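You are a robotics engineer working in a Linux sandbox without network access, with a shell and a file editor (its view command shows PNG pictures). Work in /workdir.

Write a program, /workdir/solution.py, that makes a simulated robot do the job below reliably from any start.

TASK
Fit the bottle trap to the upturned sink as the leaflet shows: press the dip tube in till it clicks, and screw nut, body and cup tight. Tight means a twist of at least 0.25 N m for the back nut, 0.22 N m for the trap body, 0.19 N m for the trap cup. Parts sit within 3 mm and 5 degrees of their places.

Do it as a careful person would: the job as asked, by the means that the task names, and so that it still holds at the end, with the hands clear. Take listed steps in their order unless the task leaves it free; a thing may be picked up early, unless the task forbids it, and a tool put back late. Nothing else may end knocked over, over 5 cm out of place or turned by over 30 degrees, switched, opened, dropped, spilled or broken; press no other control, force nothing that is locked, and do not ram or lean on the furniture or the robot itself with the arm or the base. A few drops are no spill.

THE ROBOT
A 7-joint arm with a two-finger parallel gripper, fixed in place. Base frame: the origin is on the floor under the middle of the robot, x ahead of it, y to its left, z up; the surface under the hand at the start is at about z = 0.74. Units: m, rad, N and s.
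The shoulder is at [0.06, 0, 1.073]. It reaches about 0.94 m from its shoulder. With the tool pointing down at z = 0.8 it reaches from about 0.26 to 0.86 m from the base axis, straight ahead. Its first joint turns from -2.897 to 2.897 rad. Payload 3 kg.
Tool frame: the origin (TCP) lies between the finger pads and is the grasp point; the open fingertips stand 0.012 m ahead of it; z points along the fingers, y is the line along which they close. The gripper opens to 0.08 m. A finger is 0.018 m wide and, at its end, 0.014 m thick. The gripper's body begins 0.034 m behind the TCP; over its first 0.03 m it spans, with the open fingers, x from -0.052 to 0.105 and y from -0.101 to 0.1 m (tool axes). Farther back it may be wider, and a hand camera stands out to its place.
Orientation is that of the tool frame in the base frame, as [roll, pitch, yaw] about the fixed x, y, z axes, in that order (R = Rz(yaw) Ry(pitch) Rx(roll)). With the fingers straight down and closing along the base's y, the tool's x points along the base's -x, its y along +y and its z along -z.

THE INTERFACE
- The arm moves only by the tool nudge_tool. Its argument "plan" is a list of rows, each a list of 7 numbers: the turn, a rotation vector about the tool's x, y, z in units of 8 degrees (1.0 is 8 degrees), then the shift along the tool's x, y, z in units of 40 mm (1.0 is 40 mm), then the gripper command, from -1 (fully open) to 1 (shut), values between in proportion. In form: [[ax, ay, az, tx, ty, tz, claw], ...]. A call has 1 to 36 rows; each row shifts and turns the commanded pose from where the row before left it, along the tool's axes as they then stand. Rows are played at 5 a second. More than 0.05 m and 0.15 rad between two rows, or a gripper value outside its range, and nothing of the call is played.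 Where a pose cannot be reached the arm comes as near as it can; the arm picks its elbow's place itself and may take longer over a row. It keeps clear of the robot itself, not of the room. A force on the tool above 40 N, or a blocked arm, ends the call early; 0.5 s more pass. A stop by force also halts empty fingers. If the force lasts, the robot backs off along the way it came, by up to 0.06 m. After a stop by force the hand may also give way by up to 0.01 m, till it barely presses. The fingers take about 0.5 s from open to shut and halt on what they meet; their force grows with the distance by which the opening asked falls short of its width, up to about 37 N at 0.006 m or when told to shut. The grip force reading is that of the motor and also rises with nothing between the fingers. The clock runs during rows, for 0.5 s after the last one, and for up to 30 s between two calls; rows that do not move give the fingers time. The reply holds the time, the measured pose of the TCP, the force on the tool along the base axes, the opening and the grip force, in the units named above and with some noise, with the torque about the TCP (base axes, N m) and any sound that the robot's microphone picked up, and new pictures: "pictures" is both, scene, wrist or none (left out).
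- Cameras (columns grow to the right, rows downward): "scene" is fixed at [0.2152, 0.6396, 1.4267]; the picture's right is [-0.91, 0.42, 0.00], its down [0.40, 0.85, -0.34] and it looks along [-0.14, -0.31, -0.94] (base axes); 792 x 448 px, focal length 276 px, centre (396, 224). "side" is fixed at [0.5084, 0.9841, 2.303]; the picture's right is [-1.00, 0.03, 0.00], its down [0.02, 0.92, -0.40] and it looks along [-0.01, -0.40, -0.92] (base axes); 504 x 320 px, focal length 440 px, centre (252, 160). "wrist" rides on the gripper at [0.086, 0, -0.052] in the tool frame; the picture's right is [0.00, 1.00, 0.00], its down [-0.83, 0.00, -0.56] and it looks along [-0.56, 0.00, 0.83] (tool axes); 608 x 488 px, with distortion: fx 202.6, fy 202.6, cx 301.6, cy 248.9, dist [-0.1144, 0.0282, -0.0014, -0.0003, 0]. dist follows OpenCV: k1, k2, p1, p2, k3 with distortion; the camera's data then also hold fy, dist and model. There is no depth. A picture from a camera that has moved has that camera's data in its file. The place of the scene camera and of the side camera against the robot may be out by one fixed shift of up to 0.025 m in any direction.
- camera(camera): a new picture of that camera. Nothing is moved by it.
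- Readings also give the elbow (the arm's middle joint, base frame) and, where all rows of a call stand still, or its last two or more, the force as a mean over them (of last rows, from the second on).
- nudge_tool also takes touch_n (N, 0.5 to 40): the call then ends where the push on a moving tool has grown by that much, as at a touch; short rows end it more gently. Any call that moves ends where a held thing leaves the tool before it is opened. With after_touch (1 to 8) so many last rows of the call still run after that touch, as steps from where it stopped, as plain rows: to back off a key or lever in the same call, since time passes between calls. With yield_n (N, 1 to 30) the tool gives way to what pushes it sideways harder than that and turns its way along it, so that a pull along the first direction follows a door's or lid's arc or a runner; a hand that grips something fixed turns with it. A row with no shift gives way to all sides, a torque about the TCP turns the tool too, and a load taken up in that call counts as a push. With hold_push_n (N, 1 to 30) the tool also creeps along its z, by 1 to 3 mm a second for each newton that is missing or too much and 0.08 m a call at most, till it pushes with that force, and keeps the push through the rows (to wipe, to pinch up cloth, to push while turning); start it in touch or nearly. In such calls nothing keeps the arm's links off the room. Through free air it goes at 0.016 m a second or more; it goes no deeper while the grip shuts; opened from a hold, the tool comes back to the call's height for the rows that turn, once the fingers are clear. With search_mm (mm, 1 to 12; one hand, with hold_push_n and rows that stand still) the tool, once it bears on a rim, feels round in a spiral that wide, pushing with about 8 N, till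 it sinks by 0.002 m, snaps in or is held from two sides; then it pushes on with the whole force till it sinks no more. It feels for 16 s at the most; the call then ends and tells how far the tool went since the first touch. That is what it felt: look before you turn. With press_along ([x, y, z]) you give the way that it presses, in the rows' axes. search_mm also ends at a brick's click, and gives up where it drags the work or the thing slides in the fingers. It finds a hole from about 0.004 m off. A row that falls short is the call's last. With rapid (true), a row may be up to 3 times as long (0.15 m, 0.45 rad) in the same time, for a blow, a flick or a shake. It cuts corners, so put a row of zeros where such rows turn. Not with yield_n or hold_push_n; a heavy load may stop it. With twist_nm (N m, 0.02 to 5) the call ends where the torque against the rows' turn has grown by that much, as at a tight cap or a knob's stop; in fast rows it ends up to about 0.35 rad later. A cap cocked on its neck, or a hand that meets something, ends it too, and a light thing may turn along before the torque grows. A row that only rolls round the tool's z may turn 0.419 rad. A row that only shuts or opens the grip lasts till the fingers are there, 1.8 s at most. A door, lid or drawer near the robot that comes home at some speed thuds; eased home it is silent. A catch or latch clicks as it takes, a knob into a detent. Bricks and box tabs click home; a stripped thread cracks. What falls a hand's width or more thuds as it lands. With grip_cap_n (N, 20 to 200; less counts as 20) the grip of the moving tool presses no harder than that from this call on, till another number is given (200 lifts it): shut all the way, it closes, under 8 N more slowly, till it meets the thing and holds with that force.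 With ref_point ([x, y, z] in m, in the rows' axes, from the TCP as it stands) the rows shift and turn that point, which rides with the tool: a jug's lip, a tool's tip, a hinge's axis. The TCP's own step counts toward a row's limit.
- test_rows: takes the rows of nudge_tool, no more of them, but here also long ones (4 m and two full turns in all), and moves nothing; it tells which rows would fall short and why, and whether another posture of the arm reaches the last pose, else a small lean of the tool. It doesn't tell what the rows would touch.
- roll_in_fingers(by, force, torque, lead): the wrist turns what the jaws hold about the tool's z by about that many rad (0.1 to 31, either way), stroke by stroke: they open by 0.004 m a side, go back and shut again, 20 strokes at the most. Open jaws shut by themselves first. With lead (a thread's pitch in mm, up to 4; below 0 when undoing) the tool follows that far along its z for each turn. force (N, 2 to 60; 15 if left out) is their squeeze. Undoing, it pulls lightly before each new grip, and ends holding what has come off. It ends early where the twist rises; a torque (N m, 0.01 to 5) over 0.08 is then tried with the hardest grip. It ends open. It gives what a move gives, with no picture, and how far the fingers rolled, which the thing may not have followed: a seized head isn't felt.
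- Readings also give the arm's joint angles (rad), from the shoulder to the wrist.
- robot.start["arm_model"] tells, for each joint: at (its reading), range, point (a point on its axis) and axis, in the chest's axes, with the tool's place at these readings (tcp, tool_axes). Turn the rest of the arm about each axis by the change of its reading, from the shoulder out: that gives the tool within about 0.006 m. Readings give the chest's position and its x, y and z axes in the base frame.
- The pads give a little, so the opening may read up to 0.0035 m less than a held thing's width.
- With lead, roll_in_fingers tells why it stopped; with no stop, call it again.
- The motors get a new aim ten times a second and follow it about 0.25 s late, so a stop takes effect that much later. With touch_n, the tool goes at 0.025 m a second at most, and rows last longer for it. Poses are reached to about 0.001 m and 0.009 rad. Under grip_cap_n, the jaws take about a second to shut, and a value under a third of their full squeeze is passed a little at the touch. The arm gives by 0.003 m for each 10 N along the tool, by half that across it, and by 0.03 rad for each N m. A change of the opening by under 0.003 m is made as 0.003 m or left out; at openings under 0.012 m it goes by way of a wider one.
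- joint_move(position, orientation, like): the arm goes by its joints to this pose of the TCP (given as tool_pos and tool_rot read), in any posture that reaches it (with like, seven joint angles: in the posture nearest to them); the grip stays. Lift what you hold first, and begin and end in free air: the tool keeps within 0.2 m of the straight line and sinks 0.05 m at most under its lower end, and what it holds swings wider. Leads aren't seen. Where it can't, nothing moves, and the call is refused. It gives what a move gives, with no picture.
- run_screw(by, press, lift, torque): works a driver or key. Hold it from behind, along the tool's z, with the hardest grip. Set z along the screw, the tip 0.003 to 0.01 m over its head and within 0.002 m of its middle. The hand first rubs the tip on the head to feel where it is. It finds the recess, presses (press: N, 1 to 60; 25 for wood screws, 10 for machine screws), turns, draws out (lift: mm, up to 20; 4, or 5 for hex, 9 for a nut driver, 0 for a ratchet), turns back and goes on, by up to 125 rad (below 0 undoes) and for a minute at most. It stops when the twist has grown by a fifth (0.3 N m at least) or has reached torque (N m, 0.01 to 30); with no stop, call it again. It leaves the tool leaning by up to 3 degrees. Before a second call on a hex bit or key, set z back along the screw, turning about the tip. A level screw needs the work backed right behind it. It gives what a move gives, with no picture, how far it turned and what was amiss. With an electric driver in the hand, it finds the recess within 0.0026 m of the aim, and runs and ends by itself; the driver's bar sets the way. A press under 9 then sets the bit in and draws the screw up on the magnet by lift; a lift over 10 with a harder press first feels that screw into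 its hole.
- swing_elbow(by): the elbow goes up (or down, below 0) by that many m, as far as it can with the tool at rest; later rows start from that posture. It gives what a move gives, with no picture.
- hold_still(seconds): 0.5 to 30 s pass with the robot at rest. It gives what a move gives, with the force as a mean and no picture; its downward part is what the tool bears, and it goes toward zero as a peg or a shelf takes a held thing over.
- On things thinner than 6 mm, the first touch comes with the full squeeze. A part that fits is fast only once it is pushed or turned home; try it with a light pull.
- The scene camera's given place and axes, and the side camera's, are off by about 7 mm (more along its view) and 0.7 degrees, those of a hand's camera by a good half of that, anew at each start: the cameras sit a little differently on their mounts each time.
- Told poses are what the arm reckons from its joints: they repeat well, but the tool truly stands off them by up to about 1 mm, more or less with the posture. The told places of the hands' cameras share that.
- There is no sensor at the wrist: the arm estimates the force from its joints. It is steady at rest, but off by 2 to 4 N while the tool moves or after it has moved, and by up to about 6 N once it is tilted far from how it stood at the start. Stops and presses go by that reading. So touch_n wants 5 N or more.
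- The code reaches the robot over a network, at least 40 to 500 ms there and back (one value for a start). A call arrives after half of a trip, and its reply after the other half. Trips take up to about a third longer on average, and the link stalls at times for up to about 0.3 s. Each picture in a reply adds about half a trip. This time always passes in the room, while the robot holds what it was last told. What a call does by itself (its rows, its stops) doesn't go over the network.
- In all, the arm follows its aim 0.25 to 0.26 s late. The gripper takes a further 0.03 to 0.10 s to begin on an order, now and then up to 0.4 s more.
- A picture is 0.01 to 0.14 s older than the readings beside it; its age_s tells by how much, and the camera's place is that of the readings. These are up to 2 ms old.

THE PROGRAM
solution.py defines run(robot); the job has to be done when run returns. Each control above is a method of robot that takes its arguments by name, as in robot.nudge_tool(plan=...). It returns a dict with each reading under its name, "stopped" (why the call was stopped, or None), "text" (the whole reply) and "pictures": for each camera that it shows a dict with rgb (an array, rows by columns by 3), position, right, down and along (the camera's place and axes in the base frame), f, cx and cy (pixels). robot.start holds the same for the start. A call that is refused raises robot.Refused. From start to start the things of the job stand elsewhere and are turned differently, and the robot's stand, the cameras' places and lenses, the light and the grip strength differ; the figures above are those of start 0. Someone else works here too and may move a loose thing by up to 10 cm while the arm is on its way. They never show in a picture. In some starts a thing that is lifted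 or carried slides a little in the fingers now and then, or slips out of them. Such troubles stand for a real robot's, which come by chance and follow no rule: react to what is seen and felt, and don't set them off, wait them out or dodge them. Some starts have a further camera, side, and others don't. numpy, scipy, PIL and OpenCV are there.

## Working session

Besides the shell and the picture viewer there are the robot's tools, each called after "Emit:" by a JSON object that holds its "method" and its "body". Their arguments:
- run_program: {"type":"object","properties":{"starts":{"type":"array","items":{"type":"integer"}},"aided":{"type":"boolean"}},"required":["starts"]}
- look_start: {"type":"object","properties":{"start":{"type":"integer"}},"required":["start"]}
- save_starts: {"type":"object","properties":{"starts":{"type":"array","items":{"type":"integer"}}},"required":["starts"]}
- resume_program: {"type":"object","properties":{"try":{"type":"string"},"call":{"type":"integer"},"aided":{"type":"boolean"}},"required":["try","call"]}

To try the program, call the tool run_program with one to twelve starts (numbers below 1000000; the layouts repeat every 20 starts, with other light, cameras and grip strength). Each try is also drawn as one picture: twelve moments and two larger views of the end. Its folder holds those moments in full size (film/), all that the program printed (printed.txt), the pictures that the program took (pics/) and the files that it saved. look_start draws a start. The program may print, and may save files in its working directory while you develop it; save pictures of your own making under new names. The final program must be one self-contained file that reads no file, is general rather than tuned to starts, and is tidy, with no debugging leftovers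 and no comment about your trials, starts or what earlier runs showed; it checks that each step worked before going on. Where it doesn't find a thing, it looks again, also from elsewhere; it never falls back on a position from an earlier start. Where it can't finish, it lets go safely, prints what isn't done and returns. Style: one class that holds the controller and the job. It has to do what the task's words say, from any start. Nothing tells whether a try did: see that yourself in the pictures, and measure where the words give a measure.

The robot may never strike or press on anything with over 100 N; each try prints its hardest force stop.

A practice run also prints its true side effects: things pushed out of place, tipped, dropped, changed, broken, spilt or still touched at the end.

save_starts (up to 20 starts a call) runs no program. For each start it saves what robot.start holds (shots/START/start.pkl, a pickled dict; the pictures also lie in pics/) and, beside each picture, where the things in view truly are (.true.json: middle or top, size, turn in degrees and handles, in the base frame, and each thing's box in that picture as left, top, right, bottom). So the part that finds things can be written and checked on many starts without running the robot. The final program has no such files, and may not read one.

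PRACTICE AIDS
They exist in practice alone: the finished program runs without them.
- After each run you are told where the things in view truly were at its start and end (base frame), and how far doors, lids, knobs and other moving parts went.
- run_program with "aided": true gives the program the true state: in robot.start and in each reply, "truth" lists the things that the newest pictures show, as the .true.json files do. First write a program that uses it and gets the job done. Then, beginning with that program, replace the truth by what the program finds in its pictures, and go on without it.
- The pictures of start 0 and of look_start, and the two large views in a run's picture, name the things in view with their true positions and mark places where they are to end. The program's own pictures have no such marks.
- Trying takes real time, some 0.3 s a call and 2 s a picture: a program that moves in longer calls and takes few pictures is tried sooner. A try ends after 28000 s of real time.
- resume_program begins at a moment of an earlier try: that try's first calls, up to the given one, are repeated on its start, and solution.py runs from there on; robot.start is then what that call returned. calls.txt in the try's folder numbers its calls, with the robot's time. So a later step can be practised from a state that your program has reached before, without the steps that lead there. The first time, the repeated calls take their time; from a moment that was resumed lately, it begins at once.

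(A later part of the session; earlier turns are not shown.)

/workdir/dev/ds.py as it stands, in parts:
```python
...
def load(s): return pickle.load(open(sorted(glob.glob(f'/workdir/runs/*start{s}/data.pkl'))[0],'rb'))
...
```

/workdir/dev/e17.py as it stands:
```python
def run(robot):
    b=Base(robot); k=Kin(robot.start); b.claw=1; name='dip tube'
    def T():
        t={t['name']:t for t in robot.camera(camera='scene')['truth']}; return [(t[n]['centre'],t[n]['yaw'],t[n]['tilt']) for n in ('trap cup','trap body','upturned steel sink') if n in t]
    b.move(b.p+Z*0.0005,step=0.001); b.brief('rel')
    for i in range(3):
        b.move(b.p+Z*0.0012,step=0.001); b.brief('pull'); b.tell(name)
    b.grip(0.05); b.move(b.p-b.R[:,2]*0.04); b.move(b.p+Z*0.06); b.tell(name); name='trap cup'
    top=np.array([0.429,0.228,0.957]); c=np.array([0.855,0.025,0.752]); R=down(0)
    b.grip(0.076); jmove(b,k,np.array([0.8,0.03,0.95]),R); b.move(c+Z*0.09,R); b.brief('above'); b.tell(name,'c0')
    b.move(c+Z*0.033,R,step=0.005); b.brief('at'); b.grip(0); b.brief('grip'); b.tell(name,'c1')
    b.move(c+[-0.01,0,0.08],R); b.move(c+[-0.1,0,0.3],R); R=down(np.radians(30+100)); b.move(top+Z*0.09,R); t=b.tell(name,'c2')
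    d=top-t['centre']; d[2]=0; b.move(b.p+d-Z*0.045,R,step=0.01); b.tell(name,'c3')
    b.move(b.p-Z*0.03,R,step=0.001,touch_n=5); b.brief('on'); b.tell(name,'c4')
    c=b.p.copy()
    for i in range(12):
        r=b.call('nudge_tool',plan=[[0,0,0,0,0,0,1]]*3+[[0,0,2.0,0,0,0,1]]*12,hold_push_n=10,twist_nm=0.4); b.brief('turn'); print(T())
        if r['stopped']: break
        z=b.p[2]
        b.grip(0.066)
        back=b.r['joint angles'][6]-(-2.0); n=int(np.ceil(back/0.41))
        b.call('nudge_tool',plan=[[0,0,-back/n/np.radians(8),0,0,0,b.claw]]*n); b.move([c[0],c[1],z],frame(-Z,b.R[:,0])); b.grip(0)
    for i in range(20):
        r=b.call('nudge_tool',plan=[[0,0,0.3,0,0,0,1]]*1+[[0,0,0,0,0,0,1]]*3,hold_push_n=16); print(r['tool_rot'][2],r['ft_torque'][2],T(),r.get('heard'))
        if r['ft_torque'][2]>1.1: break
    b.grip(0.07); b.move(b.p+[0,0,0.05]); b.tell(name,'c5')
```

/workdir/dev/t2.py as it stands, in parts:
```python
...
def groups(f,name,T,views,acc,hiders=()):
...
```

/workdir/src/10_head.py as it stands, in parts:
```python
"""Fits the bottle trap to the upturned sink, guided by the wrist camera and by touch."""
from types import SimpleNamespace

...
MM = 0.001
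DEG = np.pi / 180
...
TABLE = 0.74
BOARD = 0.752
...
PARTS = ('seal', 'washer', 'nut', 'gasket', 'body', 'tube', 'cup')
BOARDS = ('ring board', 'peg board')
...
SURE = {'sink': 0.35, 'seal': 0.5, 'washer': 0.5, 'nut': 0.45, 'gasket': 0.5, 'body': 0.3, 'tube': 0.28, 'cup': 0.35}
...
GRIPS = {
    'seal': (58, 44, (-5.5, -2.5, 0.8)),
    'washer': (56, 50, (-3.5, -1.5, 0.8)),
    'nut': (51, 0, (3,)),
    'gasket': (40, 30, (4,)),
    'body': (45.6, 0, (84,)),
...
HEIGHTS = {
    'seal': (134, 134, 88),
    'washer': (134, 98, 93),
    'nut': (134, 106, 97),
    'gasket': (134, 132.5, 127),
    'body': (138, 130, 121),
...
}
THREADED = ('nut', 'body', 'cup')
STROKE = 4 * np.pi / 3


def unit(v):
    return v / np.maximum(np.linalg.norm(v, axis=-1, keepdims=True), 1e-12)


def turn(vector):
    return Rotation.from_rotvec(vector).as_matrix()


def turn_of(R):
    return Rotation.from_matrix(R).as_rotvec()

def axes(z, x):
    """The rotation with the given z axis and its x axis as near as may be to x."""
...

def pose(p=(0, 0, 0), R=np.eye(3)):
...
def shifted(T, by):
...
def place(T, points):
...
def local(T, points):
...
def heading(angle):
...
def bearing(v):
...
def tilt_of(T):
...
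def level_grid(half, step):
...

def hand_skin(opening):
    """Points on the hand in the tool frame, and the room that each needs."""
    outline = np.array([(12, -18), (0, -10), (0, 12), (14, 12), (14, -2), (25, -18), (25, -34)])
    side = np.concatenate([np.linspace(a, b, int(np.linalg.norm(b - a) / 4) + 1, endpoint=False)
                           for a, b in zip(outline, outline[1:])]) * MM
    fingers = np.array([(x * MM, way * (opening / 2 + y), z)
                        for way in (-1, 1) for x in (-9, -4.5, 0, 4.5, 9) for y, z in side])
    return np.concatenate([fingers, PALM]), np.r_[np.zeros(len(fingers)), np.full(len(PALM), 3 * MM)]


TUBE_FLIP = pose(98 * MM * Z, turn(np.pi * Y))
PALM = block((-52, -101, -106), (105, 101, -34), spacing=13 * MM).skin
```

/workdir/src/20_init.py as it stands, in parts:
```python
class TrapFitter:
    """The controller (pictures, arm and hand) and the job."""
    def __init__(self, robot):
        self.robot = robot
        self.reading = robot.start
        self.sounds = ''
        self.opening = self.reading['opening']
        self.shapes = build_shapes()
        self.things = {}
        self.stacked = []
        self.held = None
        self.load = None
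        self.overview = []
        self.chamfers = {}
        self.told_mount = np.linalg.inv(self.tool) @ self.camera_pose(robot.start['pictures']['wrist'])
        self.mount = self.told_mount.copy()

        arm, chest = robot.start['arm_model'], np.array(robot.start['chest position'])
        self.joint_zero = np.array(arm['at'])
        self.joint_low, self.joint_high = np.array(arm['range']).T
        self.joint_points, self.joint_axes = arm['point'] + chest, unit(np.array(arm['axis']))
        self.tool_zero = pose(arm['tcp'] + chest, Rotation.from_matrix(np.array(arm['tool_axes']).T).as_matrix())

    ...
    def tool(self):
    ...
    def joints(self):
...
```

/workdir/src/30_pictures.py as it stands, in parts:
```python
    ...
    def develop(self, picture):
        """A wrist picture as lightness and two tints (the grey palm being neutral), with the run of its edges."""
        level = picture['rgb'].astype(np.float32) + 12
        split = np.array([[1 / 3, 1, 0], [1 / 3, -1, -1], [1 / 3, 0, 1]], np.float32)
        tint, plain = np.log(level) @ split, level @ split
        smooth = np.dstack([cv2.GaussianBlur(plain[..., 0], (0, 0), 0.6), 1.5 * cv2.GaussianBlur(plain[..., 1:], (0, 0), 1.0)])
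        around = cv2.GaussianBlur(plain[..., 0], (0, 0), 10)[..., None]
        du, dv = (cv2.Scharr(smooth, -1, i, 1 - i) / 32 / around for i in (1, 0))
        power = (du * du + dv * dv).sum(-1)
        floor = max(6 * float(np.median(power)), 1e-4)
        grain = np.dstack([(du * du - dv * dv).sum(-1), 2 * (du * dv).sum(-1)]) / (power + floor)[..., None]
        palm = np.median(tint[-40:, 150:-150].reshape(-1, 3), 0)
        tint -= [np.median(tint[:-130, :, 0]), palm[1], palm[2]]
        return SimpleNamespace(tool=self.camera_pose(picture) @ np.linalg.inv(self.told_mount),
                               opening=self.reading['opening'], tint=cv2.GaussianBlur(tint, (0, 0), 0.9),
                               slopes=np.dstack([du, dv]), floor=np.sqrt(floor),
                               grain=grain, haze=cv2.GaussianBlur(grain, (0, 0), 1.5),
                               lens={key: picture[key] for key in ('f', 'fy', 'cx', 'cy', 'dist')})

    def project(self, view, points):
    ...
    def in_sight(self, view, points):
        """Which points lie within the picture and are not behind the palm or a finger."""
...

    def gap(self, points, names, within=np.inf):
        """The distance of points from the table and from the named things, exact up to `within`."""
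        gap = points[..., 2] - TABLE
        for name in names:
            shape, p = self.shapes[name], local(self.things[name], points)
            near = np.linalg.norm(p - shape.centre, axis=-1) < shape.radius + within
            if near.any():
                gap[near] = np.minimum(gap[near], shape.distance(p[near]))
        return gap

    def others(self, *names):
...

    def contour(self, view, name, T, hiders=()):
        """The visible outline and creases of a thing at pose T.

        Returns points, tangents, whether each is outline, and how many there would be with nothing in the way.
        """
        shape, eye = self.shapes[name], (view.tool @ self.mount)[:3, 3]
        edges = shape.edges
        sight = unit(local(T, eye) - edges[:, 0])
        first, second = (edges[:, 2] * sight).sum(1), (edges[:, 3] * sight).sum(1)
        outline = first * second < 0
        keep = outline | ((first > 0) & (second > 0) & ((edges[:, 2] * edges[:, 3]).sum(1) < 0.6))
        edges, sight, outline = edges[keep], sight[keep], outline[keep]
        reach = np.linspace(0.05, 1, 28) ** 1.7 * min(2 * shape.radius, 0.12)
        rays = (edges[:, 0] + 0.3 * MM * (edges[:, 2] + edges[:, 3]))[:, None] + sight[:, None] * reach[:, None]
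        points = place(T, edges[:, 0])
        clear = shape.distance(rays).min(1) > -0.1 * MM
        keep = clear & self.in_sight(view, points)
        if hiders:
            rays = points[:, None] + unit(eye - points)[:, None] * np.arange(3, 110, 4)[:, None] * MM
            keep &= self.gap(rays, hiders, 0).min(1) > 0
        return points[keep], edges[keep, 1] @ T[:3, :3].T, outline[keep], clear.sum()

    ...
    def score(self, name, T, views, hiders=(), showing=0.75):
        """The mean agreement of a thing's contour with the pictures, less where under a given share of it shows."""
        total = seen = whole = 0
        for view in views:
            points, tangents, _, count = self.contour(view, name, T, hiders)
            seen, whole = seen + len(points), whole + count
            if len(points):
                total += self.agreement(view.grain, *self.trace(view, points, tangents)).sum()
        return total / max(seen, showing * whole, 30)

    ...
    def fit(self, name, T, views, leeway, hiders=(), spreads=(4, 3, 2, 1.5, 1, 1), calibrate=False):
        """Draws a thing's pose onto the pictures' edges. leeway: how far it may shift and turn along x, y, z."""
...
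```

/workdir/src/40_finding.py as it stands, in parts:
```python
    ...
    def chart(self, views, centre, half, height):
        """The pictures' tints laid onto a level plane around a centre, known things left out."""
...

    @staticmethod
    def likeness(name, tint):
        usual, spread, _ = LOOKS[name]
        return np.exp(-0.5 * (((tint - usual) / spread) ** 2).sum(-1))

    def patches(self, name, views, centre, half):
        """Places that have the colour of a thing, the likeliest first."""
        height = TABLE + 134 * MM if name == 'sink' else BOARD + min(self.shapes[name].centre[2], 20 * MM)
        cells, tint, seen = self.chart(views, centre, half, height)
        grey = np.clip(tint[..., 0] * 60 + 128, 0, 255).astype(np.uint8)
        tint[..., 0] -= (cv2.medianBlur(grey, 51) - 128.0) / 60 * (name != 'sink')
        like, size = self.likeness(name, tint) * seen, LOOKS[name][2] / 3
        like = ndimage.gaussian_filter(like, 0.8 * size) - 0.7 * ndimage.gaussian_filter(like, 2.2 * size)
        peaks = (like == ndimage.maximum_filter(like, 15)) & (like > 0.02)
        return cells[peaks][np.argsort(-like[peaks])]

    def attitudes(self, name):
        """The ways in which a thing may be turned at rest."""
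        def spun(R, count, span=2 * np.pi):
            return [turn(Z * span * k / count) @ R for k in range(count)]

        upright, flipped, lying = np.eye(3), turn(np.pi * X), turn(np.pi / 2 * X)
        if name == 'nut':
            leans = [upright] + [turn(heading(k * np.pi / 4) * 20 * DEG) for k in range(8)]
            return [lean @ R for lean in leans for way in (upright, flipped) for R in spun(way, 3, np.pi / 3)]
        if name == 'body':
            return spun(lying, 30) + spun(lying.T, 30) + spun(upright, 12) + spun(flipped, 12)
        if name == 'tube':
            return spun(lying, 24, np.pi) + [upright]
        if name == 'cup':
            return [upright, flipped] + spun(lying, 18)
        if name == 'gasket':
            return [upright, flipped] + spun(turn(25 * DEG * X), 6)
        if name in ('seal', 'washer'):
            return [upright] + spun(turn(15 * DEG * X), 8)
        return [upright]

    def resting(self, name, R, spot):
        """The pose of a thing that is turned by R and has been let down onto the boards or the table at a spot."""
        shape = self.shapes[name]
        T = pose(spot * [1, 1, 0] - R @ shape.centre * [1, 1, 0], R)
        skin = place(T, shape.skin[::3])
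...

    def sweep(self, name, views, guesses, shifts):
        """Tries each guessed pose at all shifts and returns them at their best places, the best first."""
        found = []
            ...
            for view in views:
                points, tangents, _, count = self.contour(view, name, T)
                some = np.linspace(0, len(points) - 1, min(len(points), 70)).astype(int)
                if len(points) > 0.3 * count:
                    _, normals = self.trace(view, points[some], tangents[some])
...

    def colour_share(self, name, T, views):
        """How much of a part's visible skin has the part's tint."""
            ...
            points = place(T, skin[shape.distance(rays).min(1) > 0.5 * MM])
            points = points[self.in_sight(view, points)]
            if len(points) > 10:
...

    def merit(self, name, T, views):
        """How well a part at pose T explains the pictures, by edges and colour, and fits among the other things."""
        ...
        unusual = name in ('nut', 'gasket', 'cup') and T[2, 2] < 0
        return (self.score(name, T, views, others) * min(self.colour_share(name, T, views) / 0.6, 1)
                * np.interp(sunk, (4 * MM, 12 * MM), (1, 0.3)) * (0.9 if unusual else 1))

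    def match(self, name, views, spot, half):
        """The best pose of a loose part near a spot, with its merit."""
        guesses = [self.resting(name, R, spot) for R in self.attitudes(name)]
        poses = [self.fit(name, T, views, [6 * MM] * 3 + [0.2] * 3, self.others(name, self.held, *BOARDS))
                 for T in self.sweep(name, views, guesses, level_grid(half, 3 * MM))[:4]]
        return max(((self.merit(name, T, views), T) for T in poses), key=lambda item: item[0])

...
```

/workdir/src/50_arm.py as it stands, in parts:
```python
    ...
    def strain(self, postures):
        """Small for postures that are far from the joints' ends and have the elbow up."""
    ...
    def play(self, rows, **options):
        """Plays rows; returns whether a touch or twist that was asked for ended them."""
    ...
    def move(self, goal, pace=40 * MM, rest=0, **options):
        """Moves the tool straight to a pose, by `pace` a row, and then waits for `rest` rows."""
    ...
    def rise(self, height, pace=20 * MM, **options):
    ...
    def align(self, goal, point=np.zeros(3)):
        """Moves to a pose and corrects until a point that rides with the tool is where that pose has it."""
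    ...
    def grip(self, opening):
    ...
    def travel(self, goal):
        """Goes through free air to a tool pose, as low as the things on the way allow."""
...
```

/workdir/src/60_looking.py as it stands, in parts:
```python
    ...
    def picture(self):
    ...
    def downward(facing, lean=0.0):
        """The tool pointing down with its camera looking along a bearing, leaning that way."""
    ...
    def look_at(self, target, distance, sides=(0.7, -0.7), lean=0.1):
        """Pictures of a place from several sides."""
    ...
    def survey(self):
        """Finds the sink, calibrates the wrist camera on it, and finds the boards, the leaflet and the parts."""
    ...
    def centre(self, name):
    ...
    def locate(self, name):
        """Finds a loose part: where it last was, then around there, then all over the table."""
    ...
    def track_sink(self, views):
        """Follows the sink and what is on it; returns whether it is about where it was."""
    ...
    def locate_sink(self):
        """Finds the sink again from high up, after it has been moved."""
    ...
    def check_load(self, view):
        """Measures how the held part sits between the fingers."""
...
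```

```bash
cd /workdir; cat > src/70_handling.py <<'E'

    # ------------------------------------------------------------------ picking and putting down

    @staticmethod
    def grasp(yaw, slant, height, back=0.0):
        """A tool pose in a part's frame: closing along `yaw`, slanted from the part's axis, at a height on it."""
        R = turn(heading(yaw) * slant) @ axes(-Z, heading(yaw + np.pi / 2))
        return pose(height * Z - back * R[:, 2], R)

    def grasps(self, name, T, kind):
        """Grasps of a kind on a part at pose T, as (cost, grasp, width), the cheapest first.

        'axial' is from the part's top, 'slanted' is on its top end from aside, 'across' is square to its axis.
        """
        width, _, lows = GRIPS[name]
        level = bearing(np.cross(Z, T[2, :3]))
        yaws = np.arange(6) * np.pi / 3 if name == 'nut' else level + np.arange(0, 360, 5 if len(lows) > 1 else 10) * DEG
        if kind == 'across':
            spots = ACROSS.get(name, [(self.shapes[name].centre[2] / MM, width)])
            choices = [(0.3 * i + abs(slant - 90) / 40, slant, height, across)
                       for i, (height, across) in enumerate(spots) for slant in SIDES * np.arange(50, 131, 10)]
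        else:
            best, slants = SLANTS[kind, name == 'tube']
            choices = [(i + abs(abs(slant) - best) / 12, slant,
                        low + 12 * np.cos(slant * DEG) + 9 * abs(np.sin(slant * DEG)), width)
                       for i, low in enumerate(lows) for slant in slants]
        found = []
        for cost, slant, height, width in choices:
            for yaw in yaws:
                for back in (0, 3, 6) if abs(slant) > 32 else (0,):
                    G = self.grasp(yaw, slant * DEG, height * MM, back * MM)
                    R = T[:3, :3] @ G[:3, :3]
                    if R[2, 2] < -np.cos(52 * DEG):
                        found.append((cost + 0.08 * back + 3 * abs(R[2, 1]) * (abs(slant) > 32), G, width * MM))
        return sorted(found, key=lambda item: item[0])

    def crowding(self, name, T, width, opening):
        """A cost for how close the hand comes to things on its way into a grasp; infinite if it would touch."""
        cost = 0
        for back, gape, ignore in ((0, opening, ()), (0, max(width - 8 * MM, 0), (name,)), (12 * MM, opening, ()),
                                   (24 * MM, opening, ()), (APPROACH, opening, ())):
            points, need = hand_skin(gape)
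            gaps = self.gap(place(T, points - back * Z), self.others(*ignore), 0.012) - need
            if gaps.min() < 0.4 * MM:
                return np.inf
            cost += (np.maximum(1 - gaps / (6 * MM), 0) ** 2).sum() / 12
        return cost

    def plan_grasp(self, name, kind):
        """The best grasp of a kind on a part where it is: (cost, grasp, width, opening), or None."""
        T, best, least = self.things[name], None, np.inf
        for cost, G, width in self.grasps(name, T, kind):
            if cost > least - 0.15:
                break
            crowding, opening = min((self.crowding(name, T @ G, width, width + 2 * slack), width + 2 * slack)
                                    for slack in (8 * MM, 4.5 * MM))
            if cost + crowding < least - 0.15:
                posture = self.posture(T @ G)
                if posture is not None and self.posture(T @ G @ pose(-APPROACH * Z)) is not None:
                    total = cost + crowding + self.strain(posture)
                    if total < least:
                        best, least = (total, G, width, opening), total
        return best

    def pick(self, name, plan):
        """Takes a part by a planned grasp, lifts it clear and sees that it is in the hand."""
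        _, G, width, opening = plan
        self.grip(opening)
        self.travel(self.things[name] @ G @ pose(-APPROACH * Z))
        views, hiders = [self.picture()], self.others(name, *BOARDS)
        T = self.fit(name, self.things[name], views, (1.5 * MM, 1.5 * MM, 0.1 * MM, 0.002, 0.002, 0.005), hiders)
        if (self.merit(name, T, views, 0.15) < 0.8 * SURE[name]
                or np.linalg.norm((T - self.things[name])[:3, 3]) > 5 * MM):
            raise RuntimeError(f'the {name} is not where it was')
        self.things[name] = T
        goal = T @ G
        if self.move(goal @ pose(-4 * MM * Z), 3 * MM, touch_n=8) or self.move(goal, MM, touch_n=8):
            if local(self.tool, goal[:3, 3])[2] > 2 * MM:
                self.move(goal @ pose(-APPROACH * Z), 10 * MM)
                raise RuntimeError(f'the fingers met something beside the {name}')
            self.move(self.tool @ pose(-1.5 * MM * Z))
        self.grip(GRIPS[name][1] * MM)
        if name not in SOFT and not -6 * MM < self.reading['opening'] - width < 5 * MM:
            self.grip(opening)
            raise RuntimeError(f'the fingers missed the {name}')
        self.held, self.load = name, np.linalg.inv(G) @ pose()
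        self.load[[0, 2], 3] = (np.linalg.inv(self.tool) @ T)[[0, 2], 3]
        self.rise(max(TABLE + (HEIGHTS[name][0] + 20) * MM - T[2, 3], 0.02) if self.near_axis(name) else 0.04, 8 * MM)
        self.check_load(self.picture())

    def release(self, extra=12 * MM):
        self.things[self.held] = self.tool @ self.load
        self.held = self.load = None
        self.grip(self.reading['opening'] + extra)

    def free_spots(self):
        """Places on the boards, the roomy and near ones first."""
        spots = np.concatenate([place(self.things[board], level_grid(75 * MM, 25 * MM) + (BOARD - TABLE) * Z)
                                for board in BOARDS])
        room = np.minimum(self.gap(spots + 0.02 * Z, self.others(self.held, *BOARDS), floor=-1), 0.11)
        cost = (-room + 0.4 * np.maximum(np.abs(np.linalg.norm(spots[:, :2], axis=1) - 0.58) - 0.08, 0)
                + 0.08 * np.linalg.norm(spots - self.tool[:3, 3], axis=1))
        return spots[np.argsort(cost)]

    def plan_rest(self):
        """The tool pose that sets the held part on a free spot: standing if it can be, or else lying."""
        name, unload = self.held, np.linalg.inv(self.load)
        if name != 'tube' and self.load[2, 2] < -np.cos(72 * DEG):
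            R, yaws = np.eye(3), None
        else:
            up = unit(np.cross(Z, X if name == 'body' else unload[:3, 1]))
            R, yaws = axes(up * -np.sign(up @ unload[:3, 2]), -Z).T, (0, 0.5, -0.5, 1, -1, 1.6, -1.6, 2.3, -2.3, np.pi)
        aim = R @ (unload[:3, 2] if abs((R @ unload[:3, 2])[2]) < 0.95 else -unload[:3, 0]) if yaws is None else X
        for spot in self.free_spots()[:40]:
            options = []
            for yaw in yaws or np.arange(-5, 7) * np.pi / 6:
                T = self.resting(name, turn(Z * (bearing(spot) + yaw - bearing(aim))) @ R, spot)
                skin = place(T, self.shapes[name].skin[::3]) + 6 * MM * Z
                if self.gap(skin, self.others(name), 0.01).min() > 5 * MM:
                    crowding = self.crowding(name, shifted(T, 2 * MM * Z) @ unload, 0.08, self.reading['opening'] + 0.014, True)
                    posture = self.posture(T @ unload) if crowding < 3 else None
                    if posture is not None:
                        options.append((crowding + self.strain(posture) + (0.8 if yaws else 0.1) * abs(yaw), T @ unload))
            if options:
                return min(options, key=lambda item: item[0])[1]
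        raise RuntimeError(f'there is no room to put the {name} down')

    def put_down(self):
        """Sets the held part on a free spot and draws the hand back."""
        goal = self.plan_rest()
        part = goal @ self.load
        self.travel(shifted(goal, 0.03 * Z))
        self.check_load(self.picture())
        goal = part @ np.linalg.inv(self.load)
        self.move(shifted(goal, 0.025 * Z))
        if not self.move(shifted(goal, 5 * MM * Z), 3 * MM, touch_n=7):
            self.rise(-9 * MM, MM, touch_n=6)
        self.rise(MM)
        self.release()
        self.move(self.tool @ pose(-APPROACH * Z), 8 * MM)

    def bare_spots(self):
        """Places where the overview shows nothing but wood, the near ones first."""
        cells, tint, seen = self.chart(self.overview, self.things['sink'][:3, 3], 0.66, TABLE)
        wood = ndimage.binary_closing(seen & (tint[..., 1] - tint[..., 2] > 0.2), iterations=2)
        room = ndimage.distance_transform_edt(wood)[::8, ::8] * 3 * MM
        cells = cells[::8, ::8]
        cost = 0.15 * np.linalg.norm(cells - self.tool[:3, 3], axis=-1) - np.minimum(room, 0.07)
        return cells[room > 0.035][np.argsort(cost[room > 0.035])]

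    def chamfer(self, view):
        """Near 1 if the held tube's bottom end shows chamfered against the wood, near 0 if it shows square."""
        hand = SimpleNamespace(**{**vars(view), 'tool': self.load_inverse})
        corner = np.round(self.project(hand, 3 * MM * Z)).astype(int) - 48
        patch = cv2.getRectSubPix(view.warmth, (97, 97), tuple(corner + 48.0)).ravel()
        v, u = np.mgrid[-48:49, -48:49].reshape(2, -1) / 48

        def silhouette(outline, blur, change):
            rings = np.array([(r + change[2]) * heading(a) + z * Z for r, z in outline for a in np.arange(72) * 5 * DEG])
            hull = cv2.convexHull(((self.project(hand, rings * MM) + change[:2] - corner + 0.5) * 8 - 0.5).astype(np.float32))
            fine = cv2.fillConvexPoly(np.zeros((776, 776), np.uint8), np.round(hull * 16).astype(np.int32), 255, shift=4)
            return cv2.GaussianBlur(cv2.resize(fine / 255.0, (97, 97), interpolation=cv2.INTER_AREA), (0, 0), blur).ravel()

        square, cut, fits = ((13, 0), (13, 50)), ((11.5, 0), (13, 1.5), (13, 50)), []
        for blur in (0.7, 1.0, 1.4, 2.0, 2.8):
            change = np.zeros(3)
            for _ in range(4):
                plain, other = silhouette(square, blur, change), silhouette(cut, blur, change)
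                slopes = [silhouette(square, blur, change + step) - silhouette(square, blur, change - step)
                          for step in np.eye(3) / 2]
                rows = np.column_stack([plain, other - plain, *slopes, np.ones_like(u), u, v, plain * u, plain * v])
                rim = ndimage.gaussian_filter((plain * (1 - plain)).reshape(97, 97), 2).ravel() > 0.004
                weights = np.linalg.lstsq(rows[rim], patch[rim], rcond=None)[0]
                change += np.clip(weights[2:5] / weights[0], -1.5, 1.5)
            fits.append((np.std(rows[rim] @ weights - patch[rim]), weights[1] / weights[0]))
        return min(fits)[1]

    def measure_chamfer(self):
        """Holds the tube's bottom end over bare wood and measures its chamfer."""
        end, eye = self.load[:3, 3], self.mount[:3, 3]
        level = axes(eye - end, self.load[:3, 2]).T
        for spot in self.bare_spots()[:60:3]:
            for yaw in (0, 0.8, -0.8, 1.6, -1.6):
                R = turn(Z * (bearing(spot) + np.pi + yaw)) @ level
                T = pose(spot + 0.11 * Z - R @ end, R)
                if self.room(T, self.opening, load=self.load) > 0.025 and self.posture(T) is not None:
                    self.travel(T)
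                    view = self.picture()
                    self.check_load(view)
                    return self.chamfer(view)
        raise RuntimeError('there is no bare wood to see the tube against')

    def flip_tube(self):
        """Takes the tube's other end for its bottom."""
        self.things['tube'] = self.things['tube'] @ TUBE_FLIP
        self.chamfers.reverse()
        if self.held:
            self.load = self.load @ TUBE_FLIP

    def tube_is_right(self):
        """Whether the held tube's free end is the chamfered one."""
        if self.chamfers[0] is None:
            self.chamfers[0] = self.measure_chamfer()
        return self.chamfers[0] > (0.5 if self.chamfers[1] is None else self.chamfers[1])

    def fetch(self, name):
        """Ends with a part in the hand as it is to be fitted, standing it up or turning it round on the way."""
        for _ in range(5):
            if not (self.near_axis(name) and self.seen_on_stack(name)):
                self.locate(name)
            plan = self.plan_grasp(name, 'slanted' if name == 'tube' else 'axial')
            if name == 'tube' and self.chamfers == [None, None]:
                self.flip_tube()
                other = self.plan_grasp(name, 'slanted')
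                if other and (not plan or other[0] < plan[0]):
                    plan = other
                else:
                    self.flip_tube()
            if plan:
                self.pick(name, plan)
                if name != 'tube' or self.tube_is_right():
                    return
                self.flip_tube()
            else:
                plan = self.plan_grasp(name, 'slanted') or self.plan_grasp(name, 'across')
                if not plan:
                    raise RuntimeError(f'the {name} cannot be grasped where it lies')
                self.pick(name, plan)
            self.put_down()
        raise RuntimeError(f'the {name} does not come to lie well')
E
cat > src/80_job.py <<'E'

    # ------------------------------------------------------------------ the job

    def axis(self, height=0.0):
        """The point of the stack's axis at a height (mm) over the table."""
        base = place(self.things['body'], 70 * MM * Z) if 'body' in self.stacked[:-1] + self.done else self.things['sink'][:3, 3]
        return np.array([base[0], base[1], TABLE + height * MM])

    def near_axis(self, name):
        return name in self.things and np.linalg.norm((self.centre(name) - self.axis())[:2]) < 0.04

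    def track_stack(self, views):
        """Follows the sink and the body on it; returns whether they were still about where expected."""
        if not self.track_sink(views):
            self.locate_sink()
            return False
        if 'body' in self.done:
            self.things['body'] = self.fit('body', self.things['body'], views, (MM, MM, 0.1 * MM, 0.002, 0.002, 0.1),
                                           self.others('body', 'leaflet', *BOARDS), (2, 1.5, 1, 1))
        return True

    def seen_on_stack(self, name):
        """Looks for a part on the stack and records its pose; returns whether it is there."""
        rim, _, home = HEIGHTS[name]
        target = home + min(2 * self.shapes[name].centre[2] / MM, 70)
        views = self.look_at(self.axis(target), 0.17, lean=0.2)
        if not self.track_stack(views):
            views = self.look_at(self.axis(target), 0.17, lean=0.2)
        yaws = {'nut': np.arange(4) * 15, 'body': np.arange(24) * 15}.get(name, [0])
        leans = [heading(k * np.pi / 4) * lean * DEG for lean in (10, 22) * (name in PARTS[:4]) for k in range(8)]
        guesses = [pose(self.axis(height), turn(lean) @ turn(Z * yaw * DEG)) for yaw in yaws
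                   for lean in [0 * Z] + leans for height in np.arange(home, min(rim, home + 50) + 6, 8)]
        shifts = np.concatenate([level_grid(4 * MM, 2 * MM) + lift * MM * Z for lift in np.arange(-4, 4, 1.5)])
        hiders = self.others(name, 'leaflet', *BOARDS)
        poses = [self.fit(name, T, views, [3 * MM] * 3 + [0.1] * 3, hiders, (2, 1.5, 1, 1))
                 for T in self.sweep(name, views, guesses, shifts, hiders)[:5]]
        merit, T = max(((self.merit(name, T, views, 0.15), T) for T in poses), key=lambda item: item[0])
        if merit > SURE[name]:
            self.things[name] = T
        return merit > SURE[name]

    def inspect(self, name):
        """Whether a part is seen at home; one that is not even on its way there counts as loose again."""
        seen = self.seen_on_stack(name)
        T, tilt = self.things[name], tilt_of(self.things[name])
        rim, _, home = HEIGHTS[name]
        aside = np.linalg.norm((T[:3, 3] - self.axis())[:2])
        if name in ('seal', 'washer'):
            started = aside < 6 * MM and tilt < 40 * DEG
        else:
            started = aside < 2.5 * MM and tilt < 8 * DEG and (name == 'gasket' or T[2, 3] < self.axis(rim - 2)[2])
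        if name in self.stacked:
            self.stacked.remove(name)
        if seen and started:
            self.stacked.append(name)
        return seen and started and tilt < 5 * DEG and T[2, 3] < self.axis(home + 2.2)[2]

    def fitting_turn(self, name):
        """The turn about the axis at which the held part is best set on the stack."""
        options, unload = [], np.linalg.inv(self.load)
        for yaw in np.arange(18) * 20 * DEG:
            T = pose(self.axis(max(HEIGHTS[name][1], 112)), turn(Z * yaw)) @ unload
            room = self.room(T, self.reading['opening'] + 0.012)
            posture = self.posture(T) if room > -2 * MM else None
            if posture is not None:
                wanted = -2.4 if name in THREADED else 0
                options.append((self.strain(posture) + 0.2 * abs(posture[6] - wanted) - 50 * min(room, 0.01), yaw))
        if not options:
            raise RuntimeError(f'the {name} cannot be brought to the sink as it is held')
        return turn(Z * min(options)[1])

    def hover(self, name):
        """Brings the held part just over the stack, true to its axis; returns its turn about that axis."""
        height, R = HEIGHTS[name][0], self.fitting_turn(name)
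        self.travel(pose(self.axis(height + 30), R) @ np.linalg.inv(self.load))
        for attempt in range(5):
            view = self.picture()
            self.check_load(view)
            if not self.track_stack([view]):
                R = self.fitting_turn(name)
                self.travel(pose(self.axis(height + 30), R) @ np.linalg.inv(self.load))
                continue
            if np.linalg.norm(self.things[name][:3, 3] - self.axis(height + 9)) < 0.8 * MM:
                break
            self.align(pose(self.axis(height + 9), R) @ np.linalg.inv(self.load), self.load[:3, 3])
        return R

    def lower(self, height):
        """Lets the held part down till it touches or its bottom is at a height (mm); returns the height reached."""
        def level():
            return ((self.tool @ self.load)[2, 3] - TABLE) / MM

        self.rise((height - level()) * MM, MM, touch_n=6)
        return level()

    def set_on(self, name):
        """Sets the held part on the stack, feeling round for the way where it lands on a rim."""
        rim, entered, _ = HEIGHTS[name]
        R, unload, bottom = self.hover(name), np.linalg.inv(self.load), self.load[:3, 3]
        height = rim
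        for aside in PROBES if name not in SOFT else PROBES[:1]:
            self.align(pose(self.axis(height + 2.5) + aside, R) @ unload, bottom)
            height = self.lower(entered - 0.5 * (name in SOFT) - 3 * (name in THREADED))
            if name in SOFT or height < min(entered + 10, (rim + entered) / 2) or name == 'washer' and height < rim - 8:
                break
            self.rise(3.5 * MM)
        else:
            self.rise((rim + 15 - height) * MM, 5 * MM)
            raise RuntimeError(f'the {name} does not find its way')
        self.stacked.append(name)
        if name in THREADED and self.tool[2, 2] < -np.cos(2 * DEG):
            self.held = None
            return
        self.rise(0.7 * MM)
        self.release(20 * MM if name in SOFT else 10 * MM)
        self.move(self.tool @ pose(-APPROACH * Z), 8 * MM)

    def stand_over(self, height, opening, facing):
        """Brings the tool upright over the stack, its fingertips at a height (mm), true to the axis."""
        self.grip(opening)
        for _ in range(3):
            self.travel(pose(self.axis(height + 12), self.downward(facing)))
            if self.track_stack([self.picture()]):
                break
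        self.align(pose(self.axis(height + 12), self.downward(facing)))

    def comb(self, name):
        """Strokes a ring that hangs on the tail down with the fingertips, one of them over its high side."""
        outward = bearing(self.axis())
        facing = outward + (bearing(self.things[name][:3, 2]) - outward) % np.pi - np.pi / 2
        self.stand_over(HEIGHTS[name][0] + 18, 47 * MM, facing)
        self.move(shifted(self.tool, Z * (self.axis(HEIGHTS[name][2] + 20)[2] - self.tool[2, 3])), 1.5 * MM, touch_n=7)
        self.rise(self.axis(160)[2] - self.tool[2, 3], 8 * MM)
        return True

    def press(self, name):
        """Presses the gasket or the tube home with the fingertips; for the tube, returns whether it is fast."""
        top = (place(self.things[name], 2 * self.shapes[name].centre)[2] - TABLE) / MM
        self.stand_over(top + 10, 24 * MM if name == 'gasket' else 12 * MM, bearing(self.axis()))
        self.rise(-20 * MM, MM, touch_n=6)
        for force in (15, 30):
            self.play([self.row()] * 14, hold_push_n=force)
            if self.clicked():
                break
        if name == 'tube' and not self.clicked():
            self.rise(-2 * MM, 0.25 * MM, rest=3)
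        self.rise(0.03, 8 * MM)
        return name == 'gasket' or self.clicked() or self.resists_pull()

    def clicked(self):
        return 'snap' in self.sounds or 'click' in self.sounds

    def resists_pull(self):
        """Tries the tube with a light pull."""
        self.grip(44 * MM)
        self.align(pose(self.axis(HEIGHTS['tube'][2] + 94), self.tool[:3, :3]))
        self.grip(0)
        fast = self.rise(8 * MM, 0.5 * MM, touch_n=6)
        self.grip(44 * MM)
        self.rise(0.03, 8 * MM)
        return fast

    def roll(self, angle, pace, **options):
        count = int(abs(angle) / pace) + 1
        return self.play([self.row()] * 2 * bool(options) + [self.row(Z * angle / count)] * count, **options)

    def regrip(self, name):
        """Takes a threaded part anew from above, with the wrist wound back."""
        width, _, (low,) = GRIPS[name]
        T, height = self.things[name], (low + 12) * MM
        if self.load is None:
            top = (T[2, 3] - TABLE + 2 * self.shapes[name].centre[2]) / MM
            self.stand_over(max(top, 134) + 10, (width + 18) * MM, bearing(self.axis()) + 2.6)
            T = self.things[name]
        self.grip((width + 18) * MM)
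        angle = -2.6 - self.joints[6]
        if name == 'nut':
            angle += (bearing(T[:3, :3].T @ self.tool[:3, 1]) - angle + np.pi / 6) % (np.pi / 3) - np.pi / 6
        self.roll(angle, 0.4)
        goal = pose(self.axis() * [1, 1, 0] + Z * (max(T[2, 3], self.axis(HEIGHTS[name][2])[2]) + height),
                    axes(-Z, self.tool[:3, 0]))
        if self.tool[2, 3] > goal[2, 3] + 5 * MM and self.move(goal, 3 * MM, touch_n=8):
            raise RuntimeError(f'the fingers met the {name}')
        self.align(goal)
        self.grip(0)
        self.load = np.linalg.inv(self.tool) @ T

    def tighten(self, name):
        """Turns on in small steps, pressing the sink down; returns whether the twist has risen well over what is asked."""
        twists = []
        while len(twists) < 28:
            if self.joints[6] > 1.9:
                self.ease(name, 18 * bool(twists))
                self.regrip(name)
            self.play([self.row(0.03 * Z)] + [self.row()] * 3, hold_push_n=18)
            twists.append(self.reading['ft_torque'][2])
            if twists[-1] > 0.8 or sum(twists[-2:]) > 1.1 or len(twists) > 6 and sum(twists[-6:]) < 0.7:
                break
        self.ease(name, 18)
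        return twists[-1] > 0.8 or sum(twists[-2:]) > 1.1 or np.mean(twists[-6:]) > 0.38

    def ease(self, name, push):
        """Takes the push off a part that has been turned, and notes where it now is."""
        self.things[name] = self.tool @ self.load
        self.rise(0.3 * MM * push)

    def screw(self, name):
        """Screws a part down stroke by stroke; returns whether it came tight."""
        tight = False
        for stroke in range(12):
            if stroke or self.load is None or self.joints[6] > 0:
                self.regrip(name)
            stopped = self.roll(min(STROKE, 1.75 - self.joints[6]), 0.128, hold_push_n=14, twist_nm=0.38)
            self.ease(name, 0 if stopped else 14)
            down = self.things[name][2, 3] < self.axis(HEIGHTS[name][2] + 2.5)[2]
            if down and (stopped or stroke > 8):
                tight = self.tighten(name)
                if tight:
                    break
            elif stopped:
                self.roll(-0.8, 0.128)
                self.ease(name, 0)
        self.load = None
        self.grip((GRIPS[name][0] + 18) * MM)
        self.rise(0.04, 8 * MM)
        return tight

    def install(self, name):
        """Fits one part, and tries again from a fresh look where something goes wrong."""
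        drive = self.screw if name in THREADED else self.comb if name in ('seal', 'washer') else self.press
        for attempt in range(9):
            try:
                if name in self.stacked:
                    self.inspect(name)
                if name not in self.stacked:
                    self.fetch(name)
                    self.sounds = ''
                    self.set_on(name)
                    if name in ('seal', 'washer', 'gasket') and self.inspect(name) and name != 'gasket':
                        return
                if name in self.stacked:
                    firm = drive(name)
                    if self.inspect(name):
                        if firm:
                            return
                        if name == 'tube':
                            self.stacked.remove(name)
                            self.chamfers = [-np.inf, 0]
            except (RuntimeError, self.robot.Refused) as trouble:
                print(f'{name}: {trouble}')
                self.let_go()
        raise RuntimeError(f'the {name} could not be fitted')

    def let_go(self):
        """Puts down what the hand holds, opens it and lifts it clear."""
        if self.held and (self.held in SOFT or self.reading['opening'] > self.opening + 3 * MM):
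            try:
                self.put_down()
            except (RuntimeError, self.robot.Refused) as trouble:
                print(f'{self.held}: {trouble}')
        self.held = self.load = None
        try:
            self.grip(self.reading['opening'] + 14 * MM)
            self.rise(0.04, 8 * MM)
        except (RuntimeError, self.robot.Refused) as trouble:
            print(trouble)

    def run(self):
        try:
            self.survey()
            for name in PARTS:
                self.install(name)
                self.done.append(name)
                print(f'{name}: fitted')
            self.rise(0.06)
        except (RuntimeError, self.robot.Refused) as trouble:
            print(f'Stopped: {trouble}. Not done: {", ".join(name for name in PARTS if name not in self.done)}.')
            self.let_go()
E
cat > src/90_run.py <<'E'


def run(robot):
    TrapFitter(robot).run()
E
python3 - <<'E'
import re
def sub(f,a,b,n=1):
    s=open(f).read(); assert a in s,(f,a); open(f,'w').write(s.replace(a,b) if n==0 else s.replace(a,b,n))
H='src/10_head.py'
sub(H,"THREADED = (","SOFT = ('seal', 'gasket')\nTHREADED = (")
sub(H,"STROKE = 4 * np.pi / 3\n","""STROKE = 4 * np.pi / 3
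APPROACH = 36 * MM

# Height and width (mm) at which a lying part may be taken square to its axis.
ACROSS = {'body': ((92.7, 45.6), (10.5, 55)), 'tube': ((49, 26), (32, 26), (66, 26), (14, 26), (84, 26))}

# For each kind of grasp, on the tube or not: the best slant and all that will do (degrees).
SLANTS = {
    ('axial', False): (0, (0, 10, -10, 20, -20, 30, -30)),
    ('slanted', False): (58, (40, 46, 52, 58, 64, -40, -46, -52, -58, -64)),
    ('slanted', True): (63, (48, 53, 58, 63, 68, 73)),
}
""")
sub(H,"TUBE_FLIP = ","""PROBES = [radius * MM * heading(2 * np.pi * k / count)
          for radius, count in ((0, 1), (0.9, 6), (1.8, 10), (2.7, 12)) for k in range(count)]
TUBE_FLIP = """)
sub(H,"def hand_skin","@lru_cache(maxsize=64)\ndef hand_skin")
sub(H,"from types import","from functools import lru_cache\nfrom types import")
sub('src/20_init.py',"        self.chamfers = {}\n","        self.chamfers = [None, None]\n")
sub('src/20_init.py',"        self.stacked = []\n","        self.stacked = []\n        self.done = []\n")
sub('src/60_looking.py',"self.chamfers = {}","self.chamfers = [None, None]",0)
sub('src/80_job.py',"if 'body' in self.stacked[:-1] + self.done else","if 'body' in self.done else")
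P='src/30_pictures.py'
sub(P,"def gap(self, points, names, within=np.inf):","def gap(self, points, names, within=np.inf, floor=TABLE):")
sub(P,"gap = points[..., 2] - TABLE","gap = points[..., 2] - floor")
sub(P,"grain=grain, haze","warmth=(level[..., 0] - level[..., 2]), grain=grain, haze")
F='src/40_finding.py'
sub(F,"def sweep(self, name, views, guesses, shifts):","def sweep(self, name, views, guesses, shifts, hiders=()):")
sub(F,"self.contour(view, name, T)\n","self.contour(view, name, T, hiders)\n")
sub(F,"if len(points) > 0.3 * count:","if len(points) > max(0.12 * count, 10):")
sub(F,"def colour_share(self, name, T, views):","def colour_share(self, name, T, views, hiders=()):")
sub(F,"points = points[self.in_sight(view, points)]","points = points[self.in_sight(view, points) & self.unhidden(view, points, hiders)]")
sub(F,"def merit(self, name, T, views):","def merit(self, name, T, views, showing=0.75):")
sub(F,"self.score(name, T, views, others) * min(self.colour_share(name, T, views) / 0.6, 1)","self.score(name, T, views, others, showing) * min(self.colour_share(name, T, views, others) / 0.6, 1)")
sub(P,"""        keep = clear & self.in_sight(view, points)
        if hiders:
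            rays = points[:, None] + unit(eye - points)[:, None] * np.arange(3, 110, 4)[:, None] * MM
            keep &= self.gap(rays, hiders, 0).min(1) > 0
""","""        keep = clear & self.in_sight(view, points) & self.unhidden(view, points, hiders)
""")
sub(P,"    def contour(",'''    def unhidden(self, view, points, hiders):
        """Which points are not behind the named things."""
        if not hiders:
            return np.ones(len(points), bool)
        sight = unit((view.tool @ self.mount)[:3, 3] - points)
        return self.gap(points[:, None] + sight[:, None] * np.arange(2, 100, 3)[:, None] * MM, hiders, 0).min(1) > 0

    def contour(''')
s=open(F).read(); a=s.index("    def attitudes"); b=s.index("    def resting")
s=s[:a]+'''    @staticmethod
    def attitudes(name):
        """The ways in which a part may be turned at rest, in groups."""
        def spun(R, count, span=2 * np.pi):
            return [turn(Z * span * k / count) @ R for k in range(count)]

        def leaning(ways, angle):
            return ways + [turn(heading(k * np.pi / 4) * angle * DEG) @ R for k in range(8) for R in ways]

        upright, flipped, lying = np.eye(3), turn(np.pi * X), turn(np.pi / 2 * X)
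        if name == 'nut':
            return [leaning(spun(R, 3, np.pi / 3), 20) for R in (upright, flipped)]
        if name == 'gasket':
            return [leaning([R], 22) for R in (upright, flipped)]
        if name == 'body':
            return [spun(lying, 30) + spun(lying.T, 30), spun(upright, 18) + spun(flipped, 12)]
        if name == 'tube':
            return [spun(lying, 24, np.pi) + [upright]]
        if name == 'cup':
            return [[upright], [flipped], spun(lying, 18)]
        return [leaning([upright], 15)]

'''+s[b:]
a=s.index("        guesses = [self.resting"); b=s.index("        return max(((self.merit")
s=s[:a]+'''        guesses = [self.things[name]] * (name in self.things)
        for group in self.attitudes(name):
            guesses += self.sweep(name, views, [self.resting(name, R, spot) for R in group], level_grid(half, 3 * MM))[:3]
        poses = [self.fit(name, T, views, [6 * MM] * 3 + [0.2] * 3, self.others(name, *BOARDS)) for T in guesses]
'''+s[b:]
open(F,'w').write(s)
G='src/70_handling.py'
sub(G,"for slant in SIDES * np.arange(50, 131, 10)]","for angle in range(50, 131, 10)\n                       for slant in (angle, -angle)]")
sub(G,"0.3 * i + abs(slant - 90) / 40","0.3 * i + abs(angle - 90) / 40")
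sub(G,"'tool': self.load_inverse}","'tool': np.linalg.inv(self.load)}")
sub(G,"np.linalg.inv(G) @ pose()","np.linalg.inv(G)")
sub(G,", 0.08, self.reading['opening'] + 0.014, True)",", width, width + 0.014)")
sub(G,"name, unload = self.held, np.linalg.inv(self.load)","name, unload, width = self.held, np.linalg.inv(self.load), self.reading['opening']")
sub(G,"self.others(*ignore), 0.012)","self.others(self.held, *ignore), 0.012)")
E
python3 - <<'E'
exec(open('/workdir/dev/off.py').read())
G=TrapFitter.grasp(0.0,60*DEG,0.09); print(G)
E
```

```text
[[ 0.    1.    0.    0.  ]
 [ 0.5  -0.    0.87  0.  ]
 [ 0.87 -0.   -0.5   0.09]
 [ 0.    0.    0.    1.  ]]
```

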